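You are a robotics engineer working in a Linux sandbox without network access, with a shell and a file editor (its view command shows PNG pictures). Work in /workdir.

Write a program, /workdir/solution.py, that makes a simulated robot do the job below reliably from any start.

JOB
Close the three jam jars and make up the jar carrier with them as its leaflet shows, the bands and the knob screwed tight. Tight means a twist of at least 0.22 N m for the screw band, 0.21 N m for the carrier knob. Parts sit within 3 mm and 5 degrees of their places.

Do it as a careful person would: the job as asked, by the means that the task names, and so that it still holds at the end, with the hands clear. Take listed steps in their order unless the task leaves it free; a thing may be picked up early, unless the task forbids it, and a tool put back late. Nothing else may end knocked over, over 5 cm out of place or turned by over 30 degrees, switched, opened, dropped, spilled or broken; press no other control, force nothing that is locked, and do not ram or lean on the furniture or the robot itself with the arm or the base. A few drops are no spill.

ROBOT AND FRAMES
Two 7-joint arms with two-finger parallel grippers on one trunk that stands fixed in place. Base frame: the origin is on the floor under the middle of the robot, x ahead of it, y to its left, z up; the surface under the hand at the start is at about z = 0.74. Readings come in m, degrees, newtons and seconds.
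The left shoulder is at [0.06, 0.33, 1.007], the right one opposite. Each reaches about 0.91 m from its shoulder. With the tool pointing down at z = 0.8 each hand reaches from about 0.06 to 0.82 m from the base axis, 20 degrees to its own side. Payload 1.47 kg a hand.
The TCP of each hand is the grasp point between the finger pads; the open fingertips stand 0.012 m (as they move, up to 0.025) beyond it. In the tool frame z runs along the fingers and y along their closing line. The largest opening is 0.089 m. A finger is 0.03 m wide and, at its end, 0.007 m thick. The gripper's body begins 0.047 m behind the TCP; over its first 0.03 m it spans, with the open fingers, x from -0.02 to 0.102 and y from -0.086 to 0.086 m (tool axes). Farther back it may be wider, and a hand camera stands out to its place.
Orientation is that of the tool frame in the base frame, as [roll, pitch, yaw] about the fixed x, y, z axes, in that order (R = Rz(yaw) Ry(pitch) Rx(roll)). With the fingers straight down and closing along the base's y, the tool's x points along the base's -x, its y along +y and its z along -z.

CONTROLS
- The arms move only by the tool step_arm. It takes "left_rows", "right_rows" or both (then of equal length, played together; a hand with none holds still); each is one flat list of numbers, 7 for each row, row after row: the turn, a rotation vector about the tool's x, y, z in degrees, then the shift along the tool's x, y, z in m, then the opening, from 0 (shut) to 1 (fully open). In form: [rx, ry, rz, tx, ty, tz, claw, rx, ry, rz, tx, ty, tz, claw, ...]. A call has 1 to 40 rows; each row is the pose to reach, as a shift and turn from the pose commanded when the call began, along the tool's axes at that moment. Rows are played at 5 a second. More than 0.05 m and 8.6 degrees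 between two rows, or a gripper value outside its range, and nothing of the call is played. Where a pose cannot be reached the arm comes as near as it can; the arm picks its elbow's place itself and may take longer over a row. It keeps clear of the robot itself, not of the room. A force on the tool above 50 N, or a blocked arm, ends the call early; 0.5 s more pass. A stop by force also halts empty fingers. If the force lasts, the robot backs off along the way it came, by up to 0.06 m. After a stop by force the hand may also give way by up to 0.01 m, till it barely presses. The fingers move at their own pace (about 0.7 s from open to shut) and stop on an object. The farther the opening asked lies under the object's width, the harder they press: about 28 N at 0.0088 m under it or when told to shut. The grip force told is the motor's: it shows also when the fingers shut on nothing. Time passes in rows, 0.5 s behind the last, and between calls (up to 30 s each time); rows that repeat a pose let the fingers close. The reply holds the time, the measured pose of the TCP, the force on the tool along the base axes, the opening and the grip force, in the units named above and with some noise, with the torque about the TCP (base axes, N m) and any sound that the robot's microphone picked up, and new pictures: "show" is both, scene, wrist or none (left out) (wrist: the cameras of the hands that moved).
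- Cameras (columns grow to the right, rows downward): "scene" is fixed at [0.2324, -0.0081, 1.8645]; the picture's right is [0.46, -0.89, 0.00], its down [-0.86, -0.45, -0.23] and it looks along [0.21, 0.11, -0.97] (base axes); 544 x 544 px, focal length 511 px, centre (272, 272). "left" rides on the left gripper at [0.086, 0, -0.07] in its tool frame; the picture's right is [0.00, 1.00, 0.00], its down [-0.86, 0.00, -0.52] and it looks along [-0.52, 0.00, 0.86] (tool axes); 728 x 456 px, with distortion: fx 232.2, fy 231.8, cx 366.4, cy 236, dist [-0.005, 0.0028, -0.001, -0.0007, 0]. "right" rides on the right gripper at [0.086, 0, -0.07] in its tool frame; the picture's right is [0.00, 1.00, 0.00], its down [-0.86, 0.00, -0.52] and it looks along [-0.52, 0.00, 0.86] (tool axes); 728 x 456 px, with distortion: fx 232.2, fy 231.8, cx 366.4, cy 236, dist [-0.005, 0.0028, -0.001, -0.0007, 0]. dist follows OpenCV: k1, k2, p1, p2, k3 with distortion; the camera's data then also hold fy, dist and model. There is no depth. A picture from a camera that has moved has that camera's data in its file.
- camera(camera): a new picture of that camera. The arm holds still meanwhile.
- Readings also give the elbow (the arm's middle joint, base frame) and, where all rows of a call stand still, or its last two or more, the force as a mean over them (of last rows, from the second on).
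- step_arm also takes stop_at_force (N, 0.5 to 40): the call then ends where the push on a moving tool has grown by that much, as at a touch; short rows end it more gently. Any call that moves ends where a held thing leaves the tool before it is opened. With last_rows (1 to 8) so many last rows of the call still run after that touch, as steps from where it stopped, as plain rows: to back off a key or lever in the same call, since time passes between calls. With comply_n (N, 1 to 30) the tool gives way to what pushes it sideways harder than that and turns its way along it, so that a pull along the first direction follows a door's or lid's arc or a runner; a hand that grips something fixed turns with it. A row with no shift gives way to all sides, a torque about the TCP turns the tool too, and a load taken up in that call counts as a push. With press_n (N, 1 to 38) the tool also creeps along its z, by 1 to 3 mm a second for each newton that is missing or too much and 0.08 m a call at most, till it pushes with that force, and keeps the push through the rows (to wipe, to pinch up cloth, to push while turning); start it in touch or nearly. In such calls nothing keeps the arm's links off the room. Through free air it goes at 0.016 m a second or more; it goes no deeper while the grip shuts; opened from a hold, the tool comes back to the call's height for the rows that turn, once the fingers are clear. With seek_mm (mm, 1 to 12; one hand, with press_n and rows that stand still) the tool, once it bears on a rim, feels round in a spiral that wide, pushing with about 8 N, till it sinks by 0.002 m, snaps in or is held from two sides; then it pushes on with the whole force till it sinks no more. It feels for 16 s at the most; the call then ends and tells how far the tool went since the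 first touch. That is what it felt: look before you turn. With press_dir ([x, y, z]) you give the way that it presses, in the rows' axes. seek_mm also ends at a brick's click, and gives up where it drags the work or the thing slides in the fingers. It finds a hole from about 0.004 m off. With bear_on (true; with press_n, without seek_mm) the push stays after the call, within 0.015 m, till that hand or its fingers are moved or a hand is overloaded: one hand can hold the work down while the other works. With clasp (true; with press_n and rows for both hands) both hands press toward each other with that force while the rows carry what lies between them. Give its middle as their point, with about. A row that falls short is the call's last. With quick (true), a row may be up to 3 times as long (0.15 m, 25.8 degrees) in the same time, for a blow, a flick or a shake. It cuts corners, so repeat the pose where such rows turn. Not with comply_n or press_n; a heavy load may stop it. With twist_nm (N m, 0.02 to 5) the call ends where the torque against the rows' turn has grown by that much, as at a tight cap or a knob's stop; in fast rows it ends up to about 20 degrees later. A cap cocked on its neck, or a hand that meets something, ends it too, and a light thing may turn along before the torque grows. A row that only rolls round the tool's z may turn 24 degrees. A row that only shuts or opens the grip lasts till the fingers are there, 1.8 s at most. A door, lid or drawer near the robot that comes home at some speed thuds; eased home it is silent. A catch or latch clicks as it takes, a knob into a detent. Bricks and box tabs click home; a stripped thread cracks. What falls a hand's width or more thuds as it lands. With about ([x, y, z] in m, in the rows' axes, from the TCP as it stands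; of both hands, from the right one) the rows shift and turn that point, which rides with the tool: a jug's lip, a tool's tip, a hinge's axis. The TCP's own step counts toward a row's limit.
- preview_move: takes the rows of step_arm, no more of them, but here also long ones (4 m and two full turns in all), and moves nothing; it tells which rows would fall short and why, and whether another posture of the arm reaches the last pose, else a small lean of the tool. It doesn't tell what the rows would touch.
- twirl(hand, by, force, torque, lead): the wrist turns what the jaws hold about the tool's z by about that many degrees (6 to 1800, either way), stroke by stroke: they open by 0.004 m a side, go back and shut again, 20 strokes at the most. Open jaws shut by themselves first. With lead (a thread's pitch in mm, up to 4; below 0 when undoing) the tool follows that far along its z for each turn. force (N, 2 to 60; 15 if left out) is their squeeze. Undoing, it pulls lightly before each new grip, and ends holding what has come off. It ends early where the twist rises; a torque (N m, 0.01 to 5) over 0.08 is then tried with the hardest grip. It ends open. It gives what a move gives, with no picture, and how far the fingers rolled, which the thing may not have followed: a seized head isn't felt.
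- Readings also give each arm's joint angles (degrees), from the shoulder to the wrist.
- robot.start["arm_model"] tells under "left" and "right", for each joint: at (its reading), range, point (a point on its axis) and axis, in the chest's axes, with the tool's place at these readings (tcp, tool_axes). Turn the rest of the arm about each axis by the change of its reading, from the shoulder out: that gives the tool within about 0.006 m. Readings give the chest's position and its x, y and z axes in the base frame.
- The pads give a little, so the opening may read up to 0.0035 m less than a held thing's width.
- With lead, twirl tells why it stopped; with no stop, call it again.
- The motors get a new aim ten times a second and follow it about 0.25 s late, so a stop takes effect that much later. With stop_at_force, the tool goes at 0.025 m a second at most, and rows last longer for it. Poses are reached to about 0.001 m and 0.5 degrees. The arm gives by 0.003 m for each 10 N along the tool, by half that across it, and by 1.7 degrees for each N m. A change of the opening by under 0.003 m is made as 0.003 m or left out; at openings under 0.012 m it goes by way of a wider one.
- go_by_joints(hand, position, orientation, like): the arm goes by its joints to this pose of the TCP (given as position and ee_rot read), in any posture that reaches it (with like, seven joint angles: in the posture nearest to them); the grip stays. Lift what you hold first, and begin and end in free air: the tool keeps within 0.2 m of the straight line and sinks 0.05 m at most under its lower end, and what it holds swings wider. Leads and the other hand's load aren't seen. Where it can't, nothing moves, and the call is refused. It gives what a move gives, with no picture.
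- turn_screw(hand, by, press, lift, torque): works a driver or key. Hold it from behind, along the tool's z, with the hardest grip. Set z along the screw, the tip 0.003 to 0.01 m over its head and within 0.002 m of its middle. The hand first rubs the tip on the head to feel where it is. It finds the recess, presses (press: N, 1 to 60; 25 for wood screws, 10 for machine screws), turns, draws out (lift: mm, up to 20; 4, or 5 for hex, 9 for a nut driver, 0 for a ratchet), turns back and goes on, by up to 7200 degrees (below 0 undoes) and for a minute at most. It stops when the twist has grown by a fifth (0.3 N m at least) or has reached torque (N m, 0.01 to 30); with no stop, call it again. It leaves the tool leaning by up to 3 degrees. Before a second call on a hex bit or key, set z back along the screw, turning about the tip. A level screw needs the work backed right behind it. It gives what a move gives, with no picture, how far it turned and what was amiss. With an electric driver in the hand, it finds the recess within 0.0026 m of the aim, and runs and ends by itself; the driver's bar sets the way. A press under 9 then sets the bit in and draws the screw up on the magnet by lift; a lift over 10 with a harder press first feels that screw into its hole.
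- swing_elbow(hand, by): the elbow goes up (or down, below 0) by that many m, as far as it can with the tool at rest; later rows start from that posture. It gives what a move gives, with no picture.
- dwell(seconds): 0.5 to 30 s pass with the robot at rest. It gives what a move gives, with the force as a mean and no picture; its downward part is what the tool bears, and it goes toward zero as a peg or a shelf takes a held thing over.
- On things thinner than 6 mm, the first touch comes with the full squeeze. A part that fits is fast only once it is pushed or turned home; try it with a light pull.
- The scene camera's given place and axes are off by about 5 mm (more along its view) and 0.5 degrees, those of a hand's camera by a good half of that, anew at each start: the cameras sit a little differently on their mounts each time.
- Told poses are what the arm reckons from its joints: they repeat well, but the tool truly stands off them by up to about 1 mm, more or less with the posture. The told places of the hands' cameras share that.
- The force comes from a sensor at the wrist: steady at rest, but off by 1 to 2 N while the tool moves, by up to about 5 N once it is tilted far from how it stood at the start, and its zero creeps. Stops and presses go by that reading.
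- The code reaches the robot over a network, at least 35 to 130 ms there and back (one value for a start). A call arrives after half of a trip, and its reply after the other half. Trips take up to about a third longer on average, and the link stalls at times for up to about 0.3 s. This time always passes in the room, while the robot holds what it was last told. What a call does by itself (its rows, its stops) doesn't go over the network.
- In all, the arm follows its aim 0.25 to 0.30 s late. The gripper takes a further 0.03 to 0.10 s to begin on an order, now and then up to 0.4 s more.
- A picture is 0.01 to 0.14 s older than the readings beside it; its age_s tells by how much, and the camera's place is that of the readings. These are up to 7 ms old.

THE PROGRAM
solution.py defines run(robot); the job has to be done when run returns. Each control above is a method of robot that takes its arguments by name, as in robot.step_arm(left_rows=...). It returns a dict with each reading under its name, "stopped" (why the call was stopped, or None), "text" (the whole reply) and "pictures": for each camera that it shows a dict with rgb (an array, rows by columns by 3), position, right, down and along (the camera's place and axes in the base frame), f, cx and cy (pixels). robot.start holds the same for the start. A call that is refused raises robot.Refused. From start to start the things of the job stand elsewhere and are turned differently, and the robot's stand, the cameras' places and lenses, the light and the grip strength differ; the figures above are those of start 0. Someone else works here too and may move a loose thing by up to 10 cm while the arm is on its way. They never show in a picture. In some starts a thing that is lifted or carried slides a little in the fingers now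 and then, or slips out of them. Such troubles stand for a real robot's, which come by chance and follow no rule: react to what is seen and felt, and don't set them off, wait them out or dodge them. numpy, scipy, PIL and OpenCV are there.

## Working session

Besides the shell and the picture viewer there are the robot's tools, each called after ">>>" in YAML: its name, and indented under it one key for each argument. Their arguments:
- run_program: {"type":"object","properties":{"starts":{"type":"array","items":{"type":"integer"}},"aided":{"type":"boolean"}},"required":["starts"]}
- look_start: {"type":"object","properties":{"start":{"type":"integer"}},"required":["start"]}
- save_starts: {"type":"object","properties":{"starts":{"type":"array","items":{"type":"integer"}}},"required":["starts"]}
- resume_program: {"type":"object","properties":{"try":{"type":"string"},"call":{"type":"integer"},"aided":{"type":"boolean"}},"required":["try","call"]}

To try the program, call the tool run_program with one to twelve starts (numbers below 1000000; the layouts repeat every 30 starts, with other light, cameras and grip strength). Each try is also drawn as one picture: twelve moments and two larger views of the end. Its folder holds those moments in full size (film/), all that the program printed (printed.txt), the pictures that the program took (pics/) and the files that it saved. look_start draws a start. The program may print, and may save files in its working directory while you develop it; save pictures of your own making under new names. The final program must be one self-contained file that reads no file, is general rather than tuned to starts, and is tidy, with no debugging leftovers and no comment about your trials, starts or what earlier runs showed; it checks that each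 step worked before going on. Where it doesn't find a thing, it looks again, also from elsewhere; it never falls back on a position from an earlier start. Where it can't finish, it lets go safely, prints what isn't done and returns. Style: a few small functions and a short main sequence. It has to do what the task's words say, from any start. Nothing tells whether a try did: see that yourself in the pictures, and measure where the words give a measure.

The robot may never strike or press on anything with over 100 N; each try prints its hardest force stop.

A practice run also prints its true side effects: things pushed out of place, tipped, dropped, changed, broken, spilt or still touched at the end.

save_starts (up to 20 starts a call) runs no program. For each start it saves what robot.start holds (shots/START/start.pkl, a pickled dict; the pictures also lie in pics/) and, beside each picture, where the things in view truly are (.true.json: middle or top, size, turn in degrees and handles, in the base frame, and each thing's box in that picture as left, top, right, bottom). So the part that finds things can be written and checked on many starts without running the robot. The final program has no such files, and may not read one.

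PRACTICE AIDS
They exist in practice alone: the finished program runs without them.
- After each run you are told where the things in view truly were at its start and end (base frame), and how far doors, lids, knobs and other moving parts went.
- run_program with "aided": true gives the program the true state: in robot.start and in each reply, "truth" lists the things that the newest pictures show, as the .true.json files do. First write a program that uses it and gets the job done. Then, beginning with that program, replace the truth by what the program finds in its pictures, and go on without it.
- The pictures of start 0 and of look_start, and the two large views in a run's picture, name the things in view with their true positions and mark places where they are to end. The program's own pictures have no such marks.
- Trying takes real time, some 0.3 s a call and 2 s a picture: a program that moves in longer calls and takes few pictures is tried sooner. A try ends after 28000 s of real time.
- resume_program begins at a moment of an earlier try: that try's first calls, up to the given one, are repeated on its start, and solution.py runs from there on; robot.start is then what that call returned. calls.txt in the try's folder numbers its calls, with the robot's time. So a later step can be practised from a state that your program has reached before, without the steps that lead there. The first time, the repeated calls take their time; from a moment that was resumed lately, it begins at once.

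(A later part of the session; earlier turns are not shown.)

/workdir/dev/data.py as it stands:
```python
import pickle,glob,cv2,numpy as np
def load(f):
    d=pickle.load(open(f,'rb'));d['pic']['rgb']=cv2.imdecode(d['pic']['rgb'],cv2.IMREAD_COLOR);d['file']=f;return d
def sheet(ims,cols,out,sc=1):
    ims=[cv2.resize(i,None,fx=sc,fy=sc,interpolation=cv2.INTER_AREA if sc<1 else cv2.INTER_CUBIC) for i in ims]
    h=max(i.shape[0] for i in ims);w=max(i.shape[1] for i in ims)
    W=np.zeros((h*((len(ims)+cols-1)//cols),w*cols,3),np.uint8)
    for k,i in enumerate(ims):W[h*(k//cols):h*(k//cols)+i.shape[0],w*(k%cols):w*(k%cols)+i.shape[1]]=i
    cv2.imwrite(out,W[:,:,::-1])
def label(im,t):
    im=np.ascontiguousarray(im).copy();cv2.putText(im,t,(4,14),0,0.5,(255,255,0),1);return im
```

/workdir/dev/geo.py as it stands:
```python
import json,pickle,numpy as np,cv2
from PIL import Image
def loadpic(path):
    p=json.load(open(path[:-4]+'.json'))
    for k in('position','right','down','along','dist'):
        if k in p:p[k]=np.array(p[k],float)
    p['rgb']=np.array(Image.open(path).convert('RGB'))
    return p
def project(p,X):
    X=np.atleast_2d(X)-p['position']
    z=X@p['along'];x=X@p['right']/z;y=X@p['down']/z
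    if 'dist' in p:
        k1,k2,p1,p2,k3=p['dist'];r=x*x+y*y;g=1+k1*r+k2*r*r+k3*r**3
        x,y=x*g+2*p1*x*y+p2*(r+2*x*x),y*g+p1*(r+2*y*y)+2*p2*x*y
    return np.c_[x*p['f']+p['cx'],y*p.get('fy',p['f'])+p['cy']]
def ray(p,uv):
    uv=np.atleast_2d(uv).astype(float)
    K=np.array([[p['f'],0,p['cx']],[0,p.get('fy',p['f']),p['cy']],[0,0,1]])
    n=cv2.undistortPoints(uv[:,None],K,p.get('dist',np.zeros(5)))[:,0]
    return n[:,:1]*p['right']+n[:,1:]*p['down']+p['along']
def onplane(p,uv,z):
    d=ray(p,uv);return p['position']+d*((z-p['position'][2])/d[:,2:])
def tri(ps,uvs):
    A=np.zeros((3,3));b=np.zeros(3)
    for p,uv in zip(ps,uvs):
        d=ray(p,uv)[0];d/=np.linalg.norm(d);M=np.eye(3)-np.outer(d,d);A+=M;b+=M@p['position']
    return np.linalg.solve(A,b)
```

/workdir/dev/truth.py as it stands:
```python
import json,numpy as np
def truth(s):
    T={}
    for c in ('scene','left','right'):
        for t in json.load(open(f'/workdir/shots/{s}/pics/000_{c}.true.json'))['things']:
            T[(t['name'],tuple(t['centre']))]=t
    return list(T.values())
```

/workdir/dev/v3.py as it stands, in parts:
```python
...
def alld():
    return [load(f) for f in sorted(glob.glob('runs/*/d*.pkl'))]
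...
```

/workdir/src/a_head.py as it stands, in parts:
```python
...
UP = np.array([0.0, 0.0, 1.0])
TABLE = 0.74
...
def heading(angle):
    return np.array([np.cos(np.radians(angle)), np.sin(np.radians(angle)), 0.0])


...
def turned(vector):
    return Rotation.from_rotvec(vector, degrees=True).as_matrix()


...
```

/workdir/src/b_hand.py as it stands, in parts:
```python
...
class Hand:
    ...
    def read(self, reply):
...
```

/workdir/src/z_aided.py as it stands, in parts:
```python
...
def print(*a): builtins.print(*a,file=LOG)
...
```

View /workdir/t.png

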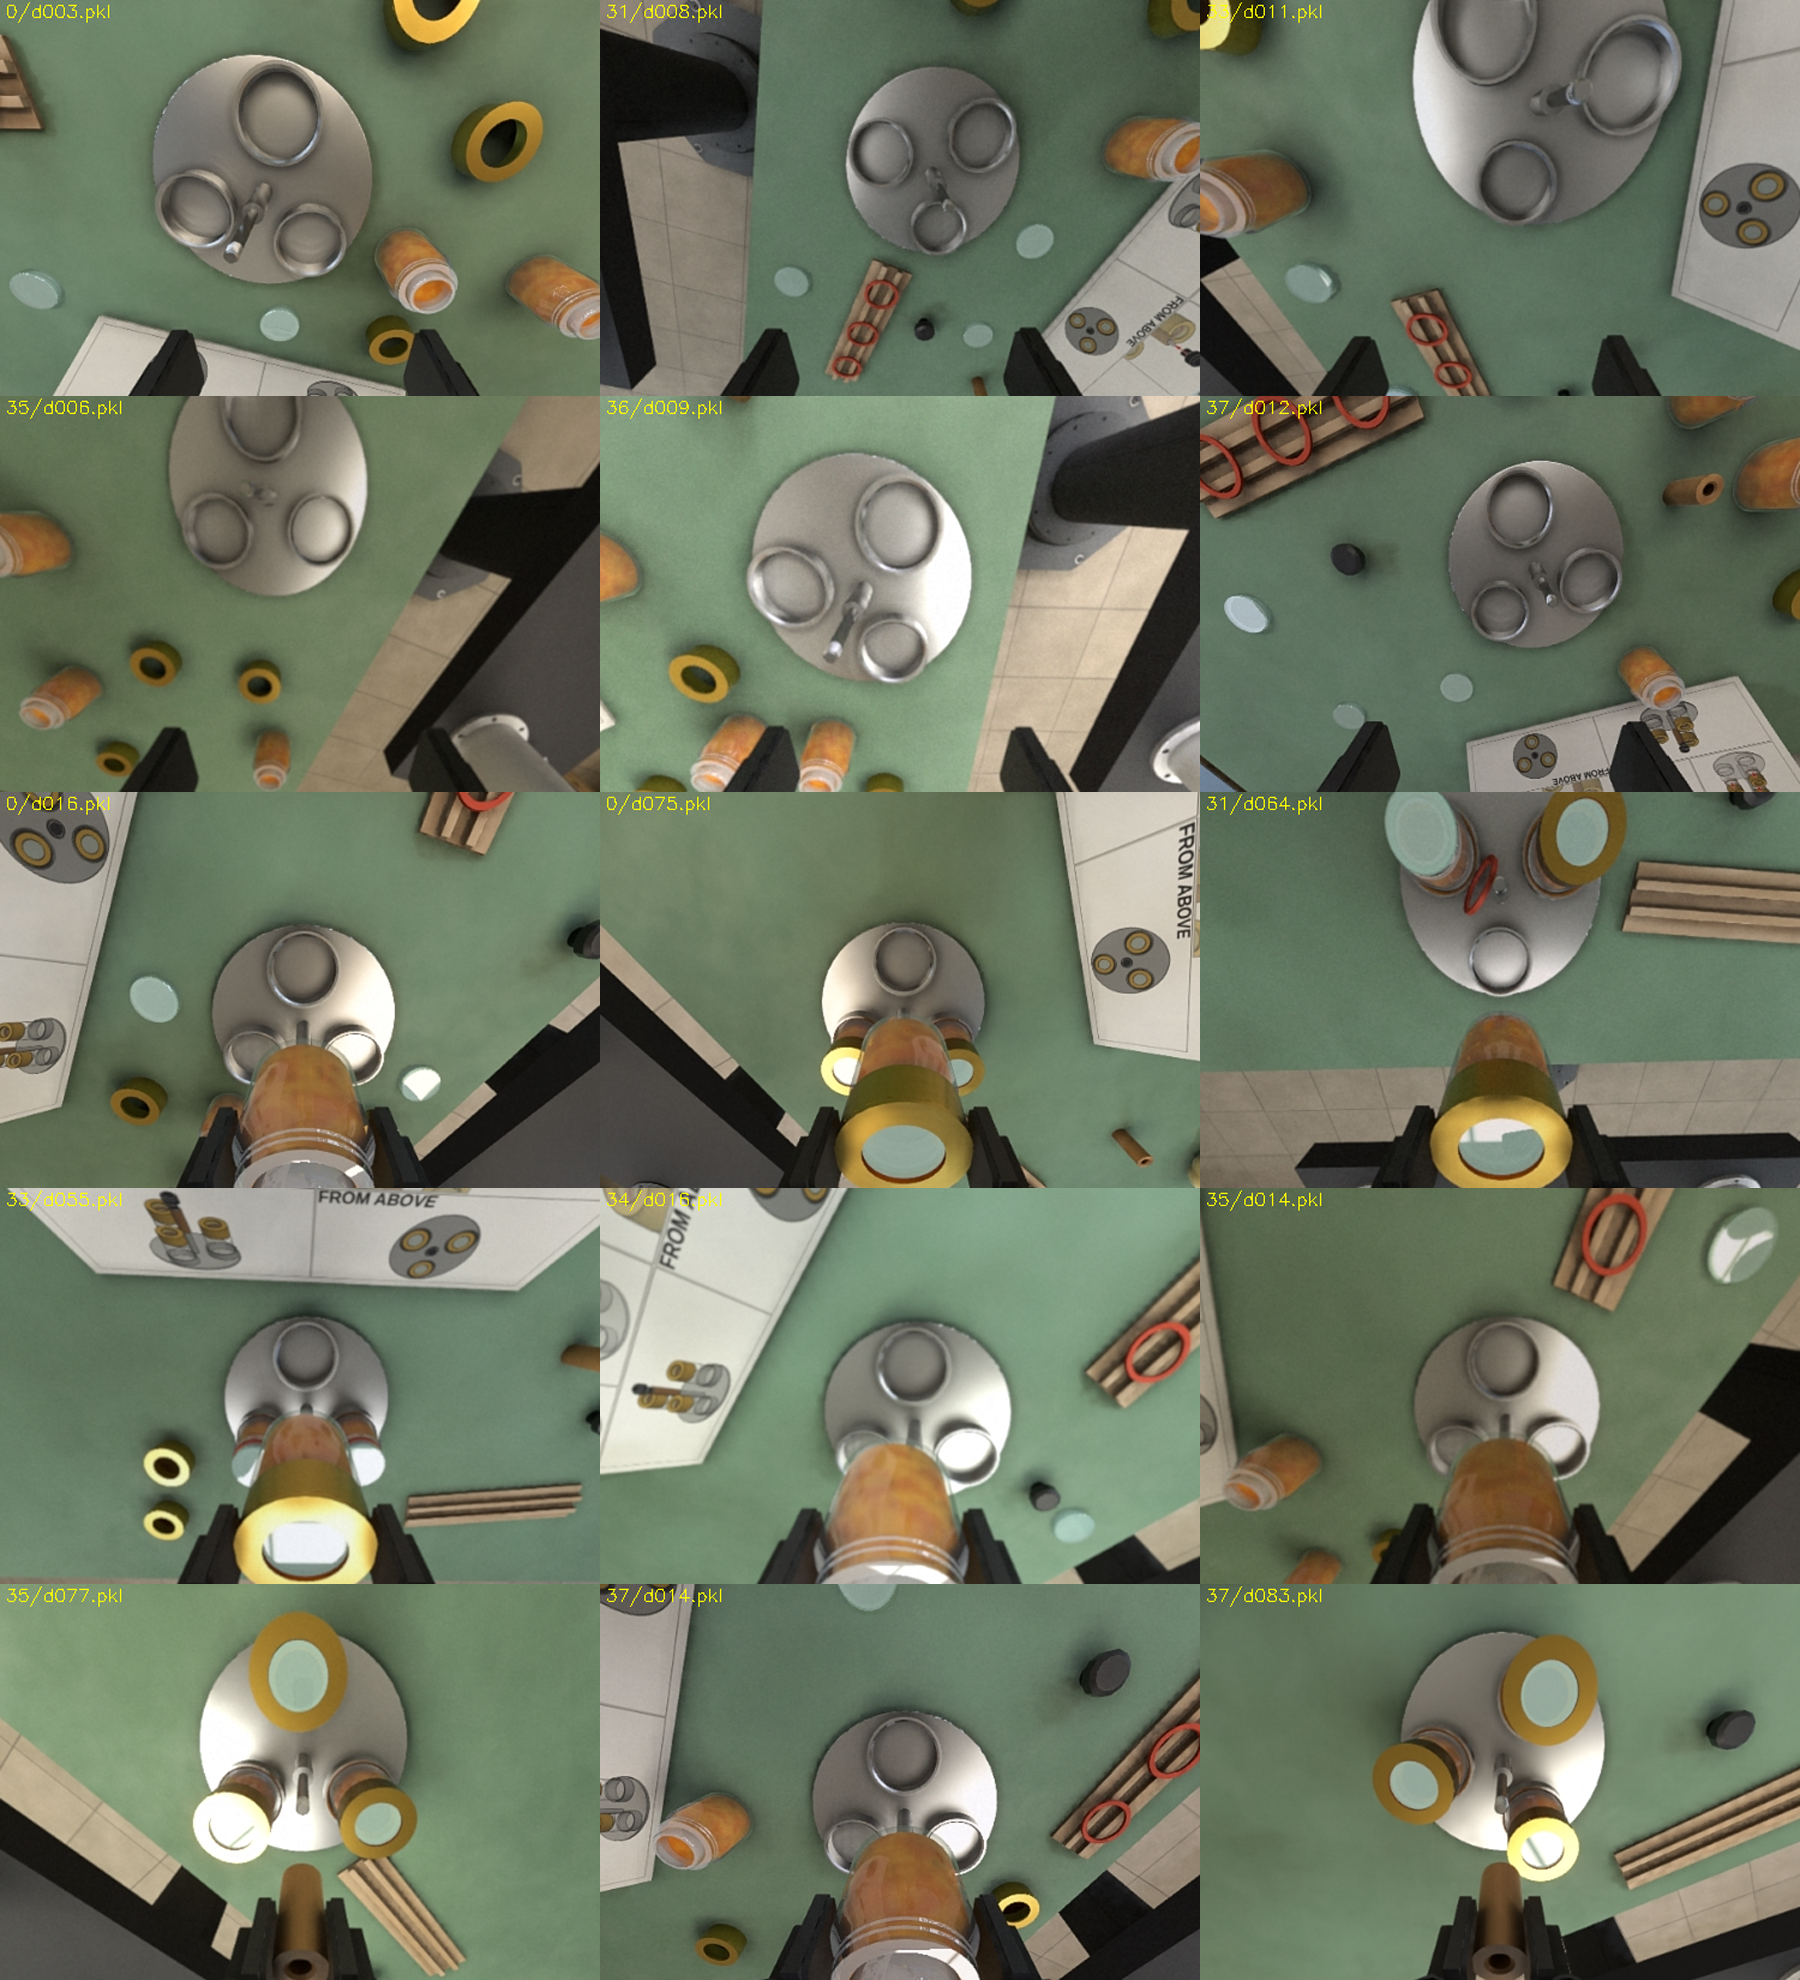

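>>> save_starts:
  starts: [30,31,32,33,34,35,36,37,38,39,40,41,42,43,44,45,46,47,48,49]

```text
shots/30: start.pkl, pics/000_scene.true.json, pics/000_right.true.json, pics/000_left.true.json
shots/31: start.pkl, pics/000_scene.true.json, pics/000_right.true.json, pics/000_left.true.json
shots/32: start.pkl, pics/000_scene.true.json, pics/000_right.true.json, pics/000_left.true.json
shots/33: start.pkl, pics/000_scene.true.json, pics/000_right.true.json, pics/000_left.true.json
shots/34: start.pkl, pics/000_scene.true.json, pics/000_right.true.json, pics/000_left.true.json
shots/35: start.pkl, pics/000_scene.true.json, pics/000_right.true.json, pics/000_left.true.json
shots/36: start.pkl, pics/000_scene.true.json, pics/000_right.true.json, pics/000_left.true.json
shots/37: start.pkl, pics/000_scene.true.json, pics/000_right.true.json, pics/000_left.true.json
shots/38: start.pkl, pics/000_scene.true.json, pics/000_right.true.json, pics/000_left.true.json
shots/39: start.pkl, pics/000_scene.true.json, pics/000_right.true.json, pics/000_left.true.json
shots/40: start.pkl, pics/000_scene.true.json, pics/000_right.true.json, pics/000_left.true.json
shots/41: start.pkl, pics/000_scene.true.json, pics/000_right.true.json, pics/000_left.true.json
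shots/42: start.pkl, pics/000_scene.true.json, pics/000_right.true.json, pics/000_left.true.json
shots/43: start.pkl, pics/000_scene.true.json, pics/000_right.true.json, pics/000_left.true.json
shots/44: start.pkl, pics/000_scene.true.json, pics/000_right.true.json, pics/000_left.true.json
shots/45: start.pkl, pics/000_scene.true.json, pics/000_right.true.json, pics/000_left.true.json
shots/46: start.pkl, pics/000_scene.true.json, pics/000_right.true.json, pics/000_left.true.json
shots/47: start.pkl, pics/000_scene.true.json, pics/000_right.true.json, pics/000_left.true.json
shots/48: start.pkl, pics/000_scene.true.json, pics/000_right.true.json, pics/000_left.true.json
shots/49: start.pkl, pics/000_scene.true.json, pics/000_right.true.json, pics/000_left.true.json
```

>>> save_starts:
  starts: [60,61,62,63,64,65,66,67,68,69,70,71,72,73,74,75,76,77,78,79]

```text
shots/60: start.pkl, pics/000_scene.true.json, pics/000_right.true.json, pics/000_left.true.json
shots/61: start.pkl, pics/000_scene.true.json, pics/000_right.true.json, pics/000_left.true.json
shots/62: start.pkl, pics/000_scene.true.json, pics/000_right.true.json, pics/000_left.true.json
shots/63: start.pkl, pics/000_scene.true.json, pics/000_right.true.json, pics/000_left.true.json
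shots/64: start.pkl, pics/000_scene.true.json, pics/000_right.true.json, pics/000_left.true.json
shots/65: start.pkl, pics/000_scene.true.json, pics/000_right.true.json, pics/000_left.true.json
shots/66: start.pkl, pics/000_scene.true.json, pics/000_right.true.json, pics/000_left.true.json
shots/67: start.pkl, pics/000_scene.true.json, pics/000_right.true.json, pics/000_left.true.json
shots/68: start.pkl, pics/000_scene.true.json, pics/000_right.true.json, pics/000_left.true.json
shots/69: start.pkl, pics/000_scene.true.json, pics/000_right.true.json, pics/000_left.true.json
shots/70: start.pkl, pics/000_scene.true.json, pics/000_right.true.json, pics/000_left.true.json
shots/71: start.pkl, pics/000_scene.true.json, pics/000_right.true.json, pics/000_left.true.json
shots/72: start.pkl, pics/000_scene.true.json, pics/000_right.true.json, pics/000_left.true.json
shots/73: start.pkl, pics/000_scene.true.json, pics/000_right.true.json, pics/000_left.true.json
shots/74: start.pkl, pics/000_scene.true.json, pics/000_right.true.json, pics/000_left.true.json
shots/75: start.pkl, pics/000_scene.true.json, pics/000_right.true.json, pics/000_left.true.json
shots/76: start.pkl, pics/000_scene.true.json, pics/000_right.true.json, pics/000_left.true.json
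shots/77: start.pkl, pics/000_scene.true.json, pics/000_right.true.json, pics/000_left.true.json
shots/78: start.pkl, pics/000_scene.true.json, pics/000_right.true.json, pics/000_left.true.json
shots/79: start.pkl, pics/000_scene.true.json, pics/000_right.true.json, pics/000_left.true.json
```

```bash
cd /workdir; cat > dev/shots.py <<'E'
import pickle,glob,json,numpy as np
from truth import truth
NAMES={'glass-top jar':'jar','sealing ring':'ring','glass disc lid':'lid','screw band':'band','wooden sleeve':'sleeve','carrier knob':'knob','jar carrier':'carrier','ribbed drying board':'board','jar carrier leaflet':'leaflet'}
def shot(s):
    st=pickle.load(open(f'/workdir/shots/{s}/start.pkl','rb'))
    T=[dict(kind=NAMES[t['name']],foot=np.array([*t['centre'][:2],t['foot_top_z'][0]]),centre=np.array(t['centre']),yaw=t['yaw'],tilt=t['tilt']) for t in truth(s) if t['name'] in NAMES]
    return st,T
STARTS=sorted(int(p.split('/')[-1]) for p in glob.glob('/workdir/shots/*'))
E
python - <<'E'
import sys;sys.path.insert(0,'dev')
from shots import *
for s in STARTS[::4]:
    st,T=shot(s);p=st['pictures']['scene']
    print(s,[k for k in p if k not in('rgb','position','right','down','along')],p['rgb'].shape,round(p['f']),p['cx'],len(T),np.round(p['position'],2),[ (round(st['pictures'][h]['f'],1),st['pictures'][h]['cx']) for h in('left','right')])
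st,T=shot(3);print([t for t in T if t['kind']=='carrier'])
st,T=shot(33);print([t for t in T if t['kind']=='carrier'])
E
```

```text
0 ['f', 'cx', 'cy', 'age_s'] (544, 544, 3) 511 272.0 16 [ 0.23 -0.01  1.86] [(232.2, 366.4), (232.2, 366.4)]
4 ['f', 'cx', 'cy', 'age_s'] (544, 544, 3) 457 272.0 16 [0.34 0.36 1.84] [(232.2, 366.4), (232.2, 366.4)]
8 ['f', 'cx', 'cy', 'age_s'] (544, 544, 3) 559 272.0 16 [0.31 0.27 1.84] [(232.2, 366.4), (232.2, 366.4)]
12 ['f', 'cx', 'cy', 'age_s'] (544, 544, 3) 498 272.0 16 [ 0.33 -0.13  1.82] [(232.2, 366.4), (232.2, 366.4)]
16 ['f', 'cx', 'cy', 'age_s'] (544, 544, 3) 601 272.0 16 [0.14 0.19 2.19] [(232.2, 366.4), (232.2, 366.4)]
30 ['f', 'cx', 'cy', 'age_s'] (544, 544, 3) 513 272.0 16 [0.23 0.09 1.87] [(232.2, 366.4), (232.2, 366.4)]
34 ['f', 'cx', 'cy', 'age_s'] (544, 544, 3) 653 272.0 16 [0.13 0.39 2.15] [(232.2, 366.4), (232.2, 366.4)]
38 ['f', 'cx', 'cy', 'age_s'] (544, 544, 3) 747 272.0 16 [0.01 1.   1.74] [(232.2, 366.4), (232.2, 366.4)]
42 ['f', 'cx', 'cy', 'age_s'] (544, 544, 3) 679 272.0 16 [0.11 0.29 2.14] [(232.2, 366.4), (232.2, 366.4)]
46 ['f', 'cx', 'cy', 'age_s'] (544, 544, 3) 690 272.0 16 [0.14 0.07 2.2 ] [(232.2, 366.4), (232.2, 366.4)]
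60 ['f', 'cx', 'cy', 'age_s'] (544, 544, 3) 578 272.0 16 [0.17 0.12 1.86] [(232.2, 366.4), (232.2, 366.4)]
64 ['f', 'cx', 'cy', 'age_s'] (544, 544, 3) 663 272.0 16 [0.06 0.23 2.16] [(232.2, 366.4), (232.2, 366.4)]
68 ['f', 'cx', 'cy', 'age_s'] (544, 544, 3) 747 272.0 16 [0.09 0.35 2.13] [(232.2, 366.4), (232.2, 366.4)]
72 ['f', 'cx', 'cy', 'age_s'] (544, 544, 3) 489 272.0 16 [0.34 0.13 1.86] [(232.2, 366.4), (232.2, 366.4)]
76 ['f', 'cx', 'cy', 'age_s'] (544, 544, 3) 662 272.0 16 [-0.01  0.11  2.15] [(232.2, 366.4), (232.2, 366.4)]
[{'kind': 'carrier', 'foot': array([0.644, 0.068, 0.74 ]), 'centre': array([0.644, 0.068, 0.813]), 'yaw': 92.0, 'tilt': 0}]
[{'kind': 'carrier', 'foot': array([0.644, 0.068, 0.74 ]), 'centre': array([0.644, 0.068, 0.813]), 'yaw': 92.0, 'tilt': 0}]
```

```bash
cd /workdir; cat > dev/v5.py <<'E'
import sys;sys.path.insert(0,'dev')
from data import *
from geo import *
from shots import *
ims=[]
for s in STARTS[20:]:
    st,T=shot(s);p=st['pictures']['scene']
    out=[t['kind'] for t in T if not (10<project(p,t['centre'])).all()==True or not (project(p,t['centre'])<534).all()]
    ang=np.degrees(np.arccos(-p['along'][2]))
    if out or ang>28 or len(T)<16: print(s,np.round(p['position'],2),round(ang),len(T),out)
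    ims.append(label(p['rgb'],str(s)))
sheet(ims,8,'t.png',0.45)
E
python dev/v5.py
```

```text
37 [-0.09  0.67  2.29] 34 16 []
38 [0.01 1.   1.74] 48 16 []
74 [0.26 0.8  1.6 ] 39 16 []
75 [0.35 0.72 1.51] 48 16 []
```

View /workdir/t.png

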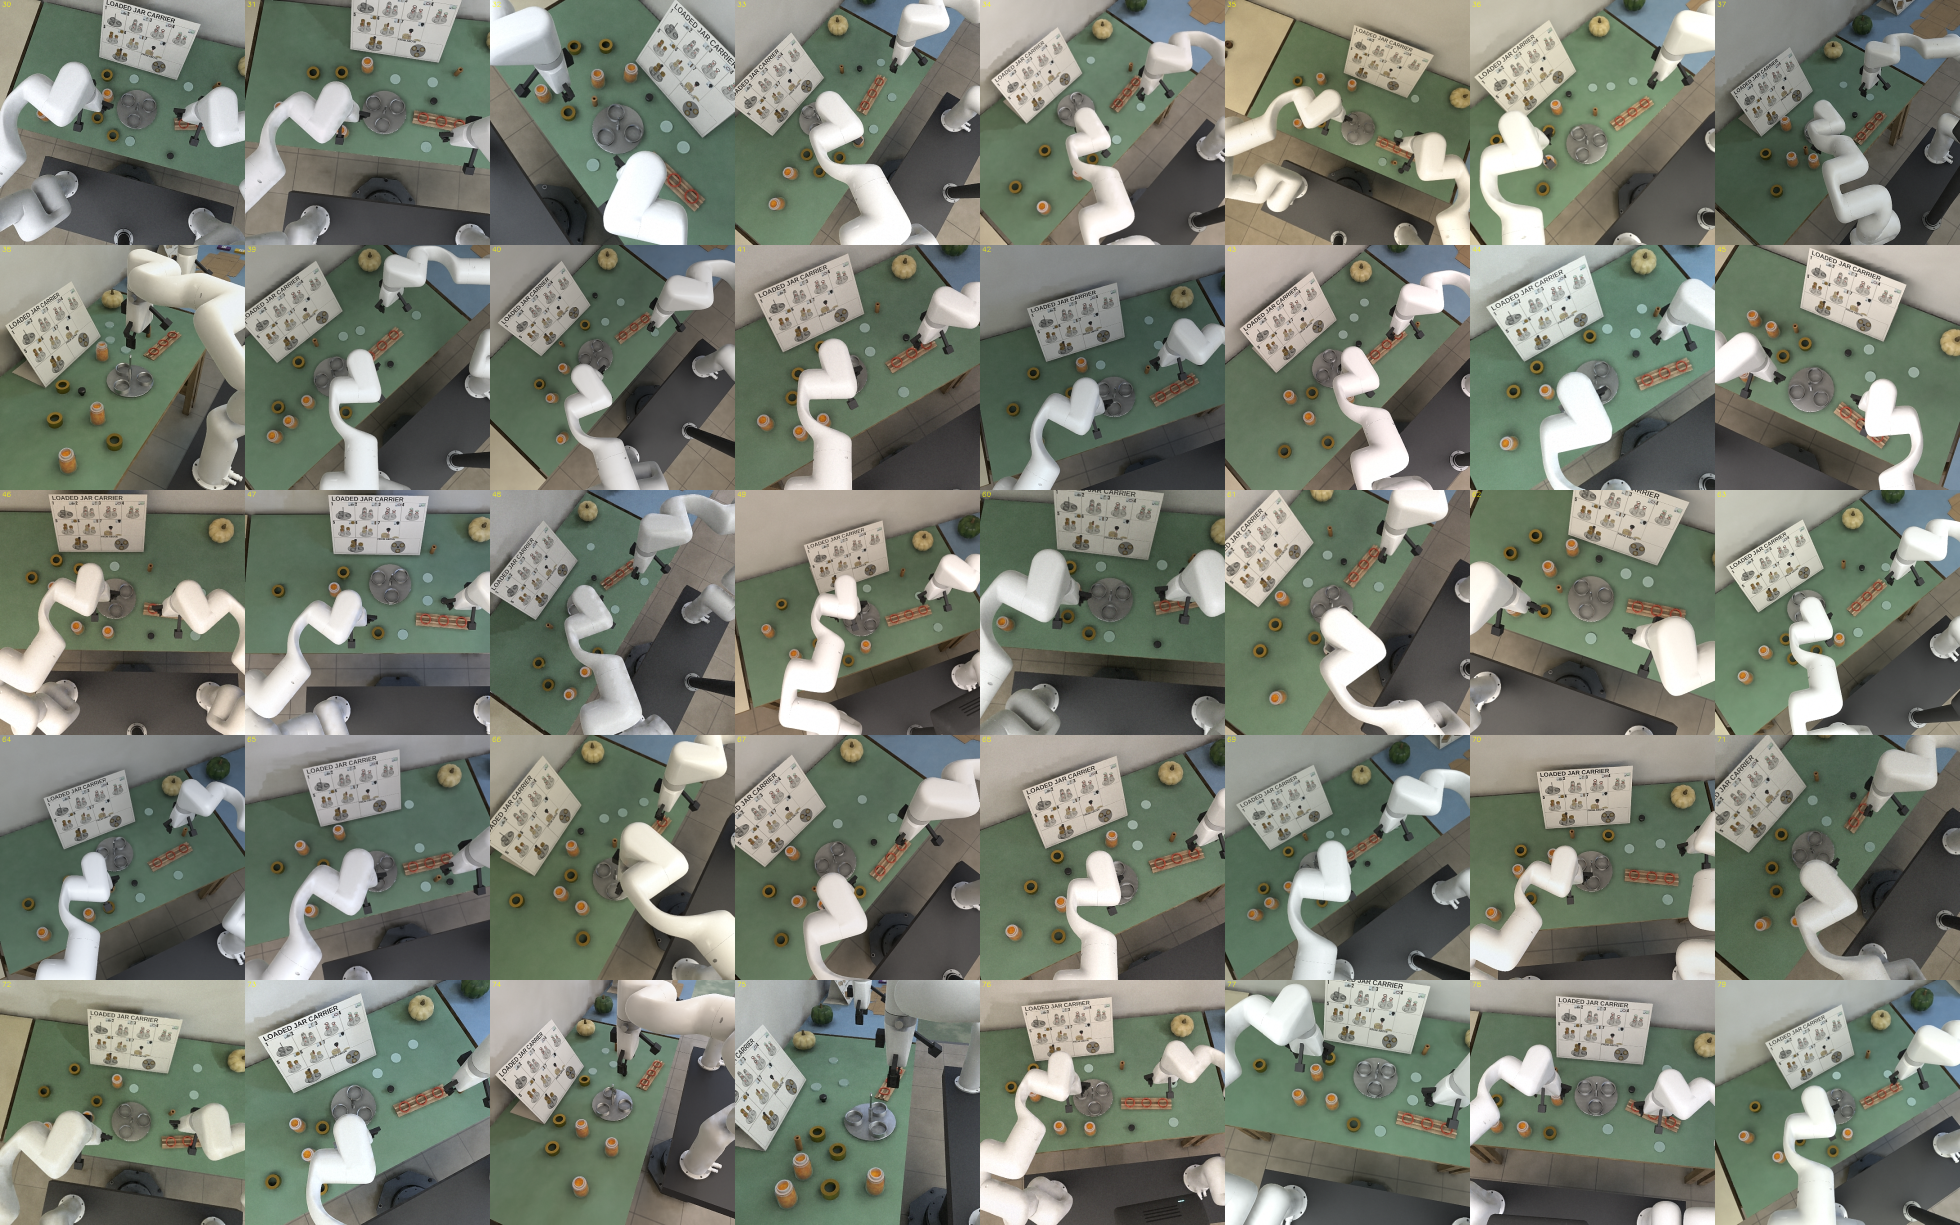

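```bash
cd /workdir; cat > dev/c1.py <<'E'
import sys;sys.path.insert(0,'dev')
from v3 import *
from shots import *
def feats(rgb):
    L=np.log(rgb.astype(np.float32)+4)
    F=np.dstack([L[...,0]-L[...,1],L[...,2]-L[...,1],L[...,1]])
    g=(F[...,0]<-0.12)&(F[...,1]<-0.04)&(F[...,2]>3.8)
    t=np.median(F[g],axis=0)
    return F-t,t,g.mean()
def ring(r,h,n=16):
    a=np.arange(n)*2*np.pi/n;return np.c_[r*np.cos(a),r*np.sin(a),np.full(n,h)]
P={'jam':('jar',ring(.006,.078)),'jarbody':('jar',ring(.01,.03)),'ledge':('jar',ring(.021,.076)),'ring':('ring',ring(.022,.003)),'lid':('lid',ring(.012,.012)),'lidsur':('lid',ring(.04,0)),'band':('band',ring(.023,.027)),'hole':('band',ring(.006,.027)),'sleevetop':('sleeve',ring(.008,.06)),'sleevebody':('sleeve',ring(.003,.03)),'knob':('knob',ring(.005,.026)),'plate':('carrier',ring(.08,.008)),'board':('board',ring(.012,.012)+np.array([0,.04,0])),'leaflet':('leaflet',ring(.05,.12))}
V=[(d['pic'],d['truth'],'hand') for d in alld() if d['tag'] in('survey','calib') and d['cam']!='scene']
for s in STARTS:
    st,T=shot(s)
    V+=[(st['pictures'][c],T,'scene' if c=='scene' else 'hand') for c in('left','right')]
V+=[(d['pic'],d['truth'],'scene') for d in alld() if d['cam']=='scene']
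S={};tt=[]
for p,T,c in V:
    p={k:np.array(v) if isinstance(v,list) else v for k,v in p.items()}
    F,t,gm=feats(p['rgb']);tt.append([*t,gm])
    for n,(k,pts) in P.items():
        for th in T:
            if th['kind']!=k: continue
            uv=project(p,th['foot']+pts)
            if ((th['foot']-p['position'])@p['along']>0) and (uv>2).all() and (uv[:,0]<F.shape[1]-2).all() and (uv[:,1]<(255 if c=='hand' else 540)).all():
                S.setdefault((n,c),[]).append(np.median(F[uv[:,1].round().astype(int),uv[:,0].round().astype(int)],axis=0))
np.set_printoptions(precision=2,suppress=True,linewidth=200)
print(np.percentile(tt,[0,5,50,95,100],axis=0).T)
for k in sorted(S):
    q=np.percentile(S[k],[3,15,50,85,97],axis=0).T
    print('%-18s'%(k[0]+' '+k[1]),len(S[k]),'a',q[0],'b',q[1],'l',q[2])
E
python dev/c1.py
```

```text
[[-0.29 -0.25 -0.19 -0.14 -0.13]
 [-0.3  -0.27 -0.2  -0.16 -0.14]
 [ 4.54  4.7   4.89  5.09  5.19]
 [ 0.07  0.28  0.39  0.54  0.61]]
band hand          215 a [0.17 0.32 0.42 0.44 0.45] b [-0.73 -0.7  -0.63 -0.44 -0.19] l [-0.42 -0.35 -0.27 -0.09  0.61]
band scene         29 a [0.13 0.23 0.33 0.39 0.44] b [-0.67 -0.62 -0.45 -0.35 -0.25] l [-0.48 -0.37 -0.3  -0.17 -0.15]
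board hand         137 a [0.35 0.36 0.38 0.39 0.41] b [-0.1  -0.07 -0.04 -0.03 -0.02] l [-0.46 -0.32 -0.17  0.02  0.13]
hole hand          242 a [0.   0.02 0.1  0.23 0.61] b [-1.17 -1.04 -0.36 -0.02  0.03] l [-2.03 -1.52 -1.15 -0.92 -0.69]
hole scene         29 a [0.02 0.03 0.07 0.17 0.34] b [-0.67 -0.32 -0.09 -0.    0.14] l [-1.3  -1.18 -0.96 -0.87  0.27]
jam hand           227 a [0.34 0.5  0.64 0.68 0.71] b [-1.12 -1.02 -0.78 -0.15  0.06] l [-0.18 -0.14 -0.07  0.    0.09]
jam scene          30 a [0.06 0.4  0.63 0.69 0.72] b [-1.04 -0.95 -0.64 -0.01  0.14] l [-0.23 -0.19 -0.04  0.03  0.27]
jarbody hand       287 a [0.32 0.35 0.52 0.58 0.62] b [-0.64 -0.39 -0.28  0.03  0.09] l [-0.3  -0.25 -0.11  0.05  0.14]
jarbody scene      30 a [0.29 0.33 0.35 0.4  0.54] b [-0.46 -0.21  0.04  0.07  0.11] l [-0.28 -0.07  0.08  0.12  0.19]
knob hand          97 a [0.14 0.17 0.2  0.21 0.23] b [0.14 0.16 0.2  0.23 0.28] l [-1.09 -1.03 -0.96 -0.75 -0.43]
knob scene         10 a [0.16 0.17 0.19 0.21 0.22] b [0.16 0.16 0.17 0.19 0.21] l [-1.08 -0.99 -0.95 -0.93 -0.9 ]
leaflet hand       3 a [0.21 0.21 0.21 0.21 0.21] b [0.13 0.14 0.16 0.16 0.16] l [0.35 0.37 0.42 0.42 0.43]
ledge hand         197 a [0.14 0.19 0.25 0.29 0.33] b [0.01 0.07 0.1  0.13 0.15] l [-0.03  0.03  0.12  0.21  0.29]
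ledge scene        30 a [0.12 0.21 0.3  0.38 0.51] b [-0.42 -0.1   0.06  0.11  0.13] l [-0.29 -0.13 -0.    0.26  0.32]
lid hand           250 a [0.02 0.04 0.05 0.07 0.13] b [0.11 0.12 0.13 0.17 0.24] l [0.1  0.2  0.26 0.33 0.56]
lid scene          30 a [0.03 0.04 0.04 0.06 0.08] b [0.13 0.13 0.15 0.16 0.16] l [0.22 0.25 0.32 0.35 0.36]
lidsur hand        211 a [-0.02 -0.01 -0.    0.01  0.01] b [-0.02 -0.    0.01  0.02  0.04] l [-0.06 -0.01  0.04  0.08  0.13]
lidsur scene       30 a [-0.02 -0.02 -0.01  0.01  0.22] b [-0.01  0.    0.02  0.04  0.07] l [-0.23 -0.03  0.07  0.1   0.12]
plate hand         91 a [0.18 0.2  0.21 0.22 0.22] b [0.11 0.13 0.15 0.16 0.19] l [-0.22 -0.19 -0.12 -0.02  0.05]
plate scene        10 a [0.2  0.2  0.21 0.22 0.22] b [0.13 0.13 0.15 0.16 0.16] l [-0.18 -0.17 -0.12 -0.02 -0.01]
ring hand          415 a [0.41 0.52 0.84 0.95 1.  ] b [-0.13 -0.1  -0.07 -0.05 -0.03] l [-0.77 -0.62 -0.49 -0.4  -0.21]
ring scene         28 a [0.32 0.42 0.45 0.76 0.94] b [-0.12 -0.07 -0.05 -0.02  0.02] l [-0.6  -0.49 -0.35 -0.07  0.08]
sleevebody hand    77 a [0.42 0.46 0.48 0.5  0.55] b [-0.39 -0.35 -0.31 -0.25 -0.18] l [-1.02 -0.63 -0.5  -0.32 -0.15]
sleevebody scene   10 a [0.39 0.46 0.48 0.48 0.5 ] b [-0.32 -0.31 -0.28 -0.24 -0.12] l [-0.66 -0.47 -0.37 -0.32 -0.15]
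sleevetop hand     57 a [0.3  0.39 0.46 0.48 0.5 ] b [-0.29 -0.25 -0.19 -0.12 -0.09] l [-0.51 -0.29 -0.19 -0.08 -0.04]
sleevetop scene    10 a [0.13 0.17 0.42 0.47 0.47] b [-0.29 -0.28 -0.15 -0.06 -0.05] l [-0.44 -0.36 -0.18 -0.1  -0.05]
```

```bash
cd /workdir; python - <<'E'
import sys;sys.path.insert(0,'dev')
from shots import *
np.set_printoptions(precision=3,suppress=True,linewidth=200)
A={}
for s in range(20):
    st,T=shot(s)
    for t in T:A.setdefault(t['kind'],[]).append([*t['foot'][:2],t['yaw']])
for k,v in A.items():print(k,np.min(v,0),np.max(v,0))
st,T=shot(0);print([t for t in T if t['kind'] in('leaflet','board','ring')])
E
cat > src/c_see.py <<'E'


# Bounds on redness, blueness and lightness: logarithms, measured from the table's own green.
COLOURS = {
    'table': ((-0.08, -0.09, -0.9), (0.09, 0.07, 0.4)),
    'jam': ((0.5, -9, -0.45), (9, -0.2, 9)),
    'glass': ((0.1, -0.2, -0.25), (0.45, 0.3, 9)),
    'red': ((0.6, -0.25, -9), (9, 0.2, 9)),
    'pale': ((-0.05, 0.07, 0.06), (0.13, 0.3, 9)),
    'glare': ((-0.05, -0.1, 0.45), (0.3, 0.35, 9)),
    'gold': ((0.2, -9, -0.7), (0.52, -0.38, 9)),
    'shine': ((0.1, -9, 0.15), (0.5, -0.1, 9)),
    'shade': ((-9, -9, -9), (9, 9, -0.6)),
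    'brown': ((0.36, -0.45, -1.3), (0.58, -0.08, 0.1)),
    'black': ((0.08, 0.06, -9), (0.32, 0.4, -0.35)),
    'steel': ((0.12, 0.05, -0.9), (0.3, 0.35, 9)),
    'wood': ((0.28, -0.2, -1.2), (0.6, 0.08, 0.4)),
    'paper': ((0.12, 0.05, 0.1), (0.3, 0.3, 9)),
}


def disc(height, *radii, count=12):
    return np.array([r * heading(360 * (k + 0.5 * i) / count) + height * UP
                     for i, r in enumerate(radii) for k in range(count)])


def grid(*axes):
    return np.stack(np.meshgrid(*axes, indexing='ij'), axis=-1).reshape(-1, len(axes))


def on_leaflet(ups, sides):
    return np.array([[0.73 * up, side, up] for up in ups for side in sides])


# Marks that tell a thing: colours, the points where they show, and the share of them that is ample.
MARKS = {
    'jar': [('jam', disc(0.06, 0.005, 0.013, count=6), 0.6),
            ('glass', disc(0.077, 0.018, 0.022), 0.9),
            ('jam glass brown wood', disc(0.015, 0.01, 0.02), 1),
            ('table', disc(0.04, 0.04, 0.048), 0.5)],
    'ring': [('red', disc(0.003, 0.0215, 0.023), 1),
             ('wood table steel', disc(0.003, 0.012, 0.032), 0.8)],
    'lid': [('pale glare', disc(0.012, 0.008, 0.02), 1),
            ('table', disc(0.01, 0.032, 0.038), 0.8)],
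    'band': [('gold shine', disc(0.027, 0.021, 0.025), 1),
             ('shade', disc(0.027, 0.004, 0.011, count=6), 0.8),
             ('table', disc(0.02, 0.04, 0.046), 0.5)],
    'sleeve': [('brown', np.r_[disc(0.058, 0.007, count=6), disc(0.03, 0.005, count=6), disc(0.006, 0.005, count=6)], 1),
               ('table', disc(0.06, 0.018, 0.023), 0.7),
               ('table', disc(0.005, 0.02, 0.025), 0.7)],
    'knob': [('black', disc(0.027, 0.005, 0.012, count=6), 1),
             ('table', disc(0.025, 0.024, 0.03), 0.85)],
    'carrier': [('steel', disc(0.008, 0.05, 0.094, count=18), 0.9),
                ('table', disc(0.008, 0.108, 0.116, count=18), 0.9)],
    'board': [('wood red', grid(np.linspace(-0.117, 0.117, 9), [-0.022, 0, 0.022], [0.01]), 1),
              ('table', np.r_[grid(np.linspace(-0.11, 0.11, 6), [-0.042, 0.042], [0.005]),
                              grid([-0.137, 0.137], [-0.02, 0, 0.02], [0.005])], 0.95)],
    'leaflet': [('paper', on_leaflet([0.012, 0.03], np.linspace(-0.2, 0.2, 11)), 1),
                ('table', np.r_[grid([-0.012], np.linspace(-0.2, 0.2, 11), [0]),
                                on_leaflet([0.005, 0.015], [-0.225, 0.225])], 1)],
}


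class View:
    """A picture with the place that it was taken from, put right by what is known of the camera's mount."""

    def __init__(self, picture, mount=np.zeros(6)):
        self.focal = np.array([picture['f'], picture.get('fy', picture['f'])])
        self.centre = np.array([picture['cx'], picture['cy']]) - 0.5
        self.told = np.array(picture['position']), np.array([picture[k] for k in ('right', 'down', 'along')]).T
        self.remount(mount)
        matrix = np.c_[np.r_[np.diag(self.focal), [[0, 0]]], [*self.centre, 1]]
        rgb = cv2.undistort(np.float32(picture['rgb']), matrix, np.array(picture.get('dist', [0.0] * 5)))
        red, green, blue = cv2.split(np.log(rgb + 4))
        tint = np.dstack([red - green, blue - green, green])
        greens = tint[(red + blue - 2 * green < -0.25) & (red - green < -0.03) & (green > 3.8)]
        self.tint = tint - np.median(greens if len(greens) else tint.reshape(-1, 3), axis=0)
        self.smooth = cv2.GaussianBlur(np.log(rgb + 20), (0, 0), 0.7)

    def remount(self, mount):
        self.eye = self.told[0] + self.told[1] @ mount[:3]
        self.axes = self.told[1] @ turned(mount[3:])

    def pixels(self, points):
        seen = (points - self.eye) @ self.axes
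        return seen[..., :2] / np.maximum(seen[..., 2:], 0.001) * self.focal + self.centre

    @staticmethod
    def sample(image, pixels):
        """The image at these pixels, or zero outside it."""
        flat = np.float32(pixels).reshape(-1, 2)
        table = np.resize(flat, (len(flat) // 1024 + 1, 1024, 2))
        values = cv2.remap(image, table, None, cv2.INTER_LINEAR).reshape(-1, *image.shape[2:])
        return values[:len(flat)].reshape(*pixels.shape[:-1], *image.shape[2:])

    def share(self, colours, points):
        """The share of the points (last axis but one) that show one of the colours."""
        mask = np.max([cv2.inRange(self.tint, *COLOURS[c]) for c in colours.split()], axis=0)
        return self.sample(mask, self.pixels(points)).mean(axis=-1) / 255

    def likeness(self, kind, feet, yaw=0):
        """How much a thing of this kind seems to stand at each of the places, from 0 to 1."""
        score = np.ones(len(feet))
        for colours, points, ample in MARKS[kind]:
            alive = score > 0.15
            if alive.any():
                share = self.share(colours, feet[alive, None] + points @ turned(UP * yaw).T)
                score[alive] *= np.minimum(share / ample, 0.9 + 0.1 * share)
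        return score * (score > 0.15)
E
cat > dev/lib.py <<'E'
import sys;sys.path.insert(0,'/workdir/dev')
exec(''.join(open(f'/workdir/src/{n}.py').read() for n in('a_head','b_hand','c_see','d_plan')))
np.set_printoptions(precision=3,suppress=True,linewidth=200)
from data import *
from shots import shot,STARTS
def alld(pat='*'):
    return [load(f) for f in sorted(glob.glob(f'/workdir/runs/{pat}/d*.pkl'))]
E
cat > dev/s1.py <<'E'
from lib import *
import time
V=[(d['pic'],d['truth'],d['cam'],d['file'][14:]) for d in alld() if d['tag']=='survey' and int(d['file'][-7:-4])<5]
full={}
for p,T,c,n in V: full.setdefault(n[:11],{}).update({(t['kind'],*t['foot']):t for t in T})
V=[(p,list(full[n[:11]].values()),c,n) for p,T,c,n in V]
for s in STARTS[::2]:
    st,T=shot(s);V.append((st['pictures']['scene'],T,'scene',str(s)))
R={}
for p,T,c,n in V:
    v=View(p)
    for k in sys.argv[1].split(','):
        step=0.008 if k=='carrier' else 0.004
        feet=grid(np.arange(0.22,0.95,step),np.arange(-0.65,0.75,step),[TABLE+0.014*(k=='ring')])
        sc=v.likeness(k,feet)
        tr=np.array([t['foot'] for t in T if t['kind']==k])
        dist=np.linalg.norm(feet[:,None,:2]-tr[None,:,:2],axis=2)
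        r=R.setdefault((k,c=='scene'),dict(t=[],e=[],f=[]))
        for j in range(len(tr)):
            m=dist[:,j]<0.03;i=np.flatnonzero(m)[sc[m].argmax()]
            uv=v.pixels(tr[j])
            if c=='scene' or (20<uv[0]<708 and 20<uv[1]<260): r['t'].append(sc[i])
            if sc[i]>0.4:r['e'].append(dist[i,j]*1000)
        m=dist.min(1)>(0.06 if k=='carrier' else 0.03);i=np.flatnonzero(m)[sc[m].argmax()];r['f'].append((sc[i].round(2),n,feet[i,:2].round(2).tolist()))
for k in sorted(R):
    r=R[k];print(k,'true',np.percentile(r['t'],[0,10,25,50,75]).round(2),'err',np.percentile(r['e'] or [0],[50,90,100]).round(),'false',[(float(a),b,c) for a,b,c in sorted(r['f'])[::-1][:3]])
E
time python dev/s1.py jar,ring,lid,band,sleeve,knob,carrier
```

```text
carrier [  0.458  -0.057 -98.   ] [  0.707   0.154 180.   ]
jar [   0.34     0.013 -170.   ] [  0.788   0.58  180.   ]
ring [   0.338   -0.394 -110.   ] [  0.599  -0.038 -74.   ]
lid [   0.335   -0.414 -179.   ] [  0.866   0.142 162.   ]
sleeve [   0.398   -0.422 -138.   ] [  0.803   0.178 175.   ]
band [   0.321   -0.065 -179.   ] [  0.813   0.612 163.   ]
knob [   0.315   -0.398 -171.   ] [  0.809   0.25  146.   ]
board [   0.353   -0.317 -110.   ] [  0.588  -0.118 -74.   ]
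[{'kind': 'ring', 'foot': array([ 0.486, -0.15 ,  0.754]), 'centre': array([ 0.486, -0.15 ,  0.756]), 'yaw': -74.0, 'tilt': 0}, {'kind': 'ring', 'foot': array([ 0.508, -0.229,  0.754]), 'centre': array([ 0.508, -0.229,  0.756]), 'yaw': -74.0, 'tilt': 0}, {'kind': 'ring', 'foot': array([ 0.53 , -0.308,  0.754]), 'centre': array([ 0.53 , -0.308,  0.756]), 'yaw': -74.0, 'tilt': 0}, {'kind': 'board', 'foot': array([ 0.508, -0.229,  0.74 ]), 'centre': array([ 0.508, -0.229,  0.747]), 'yaw': -74.0, 'tilt': 0}]
('band', False) true [0.84 0.96 0.97 0.99 1.  ] err [ 5. 10. 18.] false [(0.43, '016_start34/d003.pkl', [0.65, 0.43]), (0.42, '016_start36/d003.pkl', [0.81, 0.39]), (0.4, '016_start33/d002.pkl', [0.45, 0.13])]
('band', True) true [0.   0.45 0.89 0.96 0.99] err [ 9. 17. 25.] false [(0.67, '44', [0.63, 0.44]), (0.29, '38', [0.6, 0.44]), (0.28, '78', [0.37, 0.15])]
('carrier', False) true [0.95 0.98 0.99 0.99 1.  ] err [ 3.  9. 14.] false [(0.58, '015_start0/d001.pkl', [0.8, -0.02]), (0.57, '016_start34/d002.pkl', [0.72, 0.03]), (0.53, '016_start34/d003.pkl', [0.72, 0.03])]
('carrier', True) true [0.33 0.64 0.83 0.99 1.  ] err [ 9. 20. 25.] false [(0.67, '76', [0.37, 0.45]), (0.63, '8', [0.55, 0.03]), (0.63, '74', [0.84, 0.3])]
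('jar', False) true [0.   0.17 0.43 0.63 0.95] err [ 6. 24. 29.] false [(0.4, '015_start0/d001.pkl', [0.52, 0.21]), (0.39, '016_start37/d002.pkl', [0.52, 0.09]), (0.39, '016_start35/d003.pkl', [0.39, 0.43])]
('jar', True) true [0.   0.   0.71 0.94 0.96] err [ 8. 16. 28.] false [(0.94, '44', [0.46, 0.55]), (0.49, '38', [0.68, 0.04]), (0.48, '60', [0.34, 0.55])]
('knob', False) true [0.86 0.92 0.95 0.96 0.98] err [ 5. 10. 29.] false [(0.77, '016_start36/d002.pkl', [0.39, -0.22]), (0.74, '016_start34/d001.pkl', [0.48, 0.31]), (0.74, '016_start33/d000.pkl', [0.38, 0.62])]
('knob', True) true [0.   0.55 0.81 0.88 0.94] err [ 9. 19. 23.] false [(0.99, '76', [0.46, 0.23]), (0.95, '70', [0.42, 0.16]), (0.95, '16', [0.49, -0.35])]
('lid', False) true [0.56 0.99 1.   1.   1.  ] err [ 4.  8. 16.] false [(0.75, '015_start0/d000.pkl', [0.62, -0.4]), (0.65, '016_start31/d000.pkl', [0.72, -0.09]), (0.53, '016_start34/d002.pkl', [0.43, -0.02])]
('lid', True) true [0.   0.66 1.   1.   1.  ] err [ 9. 17. 24.] false [(0.85, '74', [0.32, -0.44]), (0.85, '44', [0.67, -0.25]), (0.78, '70', [0.67, -0.28])]
('ring', False) true [0.9  0.92 0.95 0.97 0.99] err [4. 7. 9.] false [(0.41, '016_start33/d001.pkl', [0.5, -0.25]), (0.41, '016_start33/d000.pkl', [0.49, -0.17]), (0.4, '016_start35/d000.pkl', [0.49, -0.17])]
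('ring', True) true [0.   0.   0.8  0.9  0.96] err [ 8. 17. 25.] false [(0.4, '72', [0.44, -0.14]), (0.39, '015_start0/d002.pkl', [0.51, -0.19]), (0.38, '4', [0.58, -0.25])]
('sleeve', False) true [0.46 0.8  0.9  0.95 0.96] err [ 4.  9. 26.] false [(0.6, '016_start31/d001.pkl', [0.77, -0.2]), (0.54, '016_start35/d000.pkl', [0.39, -0.17]), (0.53, '016_start36/d000.pkl', [0.58, 0.03])]
('sleeve', True) true [0.   0.23 0.84 0.9  0.92] err [ 8. 14. 26.] false [(0.54, '44', [0.62, -0.29]), (0.49, '76', [0.69, -0.07]), (0.46, '34', [0.67, -0.45])]
real	0m31.812s
user	0m32.696s
sys	0m0.412s
```

```bash
cd /workdir; python - <<'E'
import re
s=open('src/c_see.py').read()
s=s.replace("""    'jar': [('jam', disc(0.06, 0.005, 0.013, count=6), 0.6),
            ('glass', disc(0.077, 0.018, 0.022), 0.9),
            ('jam glass brown wood', disc(0.015, 0.01, 0.02), 1),
            ('table', disc(0.04, 0.04, 0.048), 0.5)],""","""    'jar': [('jam', np.r_[disc(0.075, 0.007, count=6), disc(0.025, 0.012, count=6)], 0.35),
            ('glass', disc(0.077, 0.018, 0.022), 0.8),
            ('jam glass wood', np.r_[disc(0.012, 0.019), disc(0.075, 0.023)], 1),
            ('table', np.r_[disc(0.01, 0.037), disc(0.075, 0.034)], 0.6)],""")
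s=s.replace("'jam': ((0.5, -9, -0.45), (9, -0.2, 9)),","'jam': ((0.47, -9, -0.6), (9, -0.2, 9)),")
open('src/c_see.py','w').write(s)
E
python dev/s1.py jar
```

```text
('jar', False) true [0.   0.   0.86 0.9  0.92] err [ 4.  9. 15.] false [(0.56, '016_start34/d001.pkl', [0.41, 0.22]), (0.53, '016_start35/d000.pkl', [0.76, 0.24]), (0.49, '016_start34/d003.pkl', [0.45, 0.46])]
('jar', True) true [0.   0.   0.71 0.87 0.91] err [ 9. 17. 26.] false [(0.81, '44', [0.46, 0.55]), (0.46, '78', [0.53, 0.14]), (0.45, '38', [0.68, 0.04])]
```

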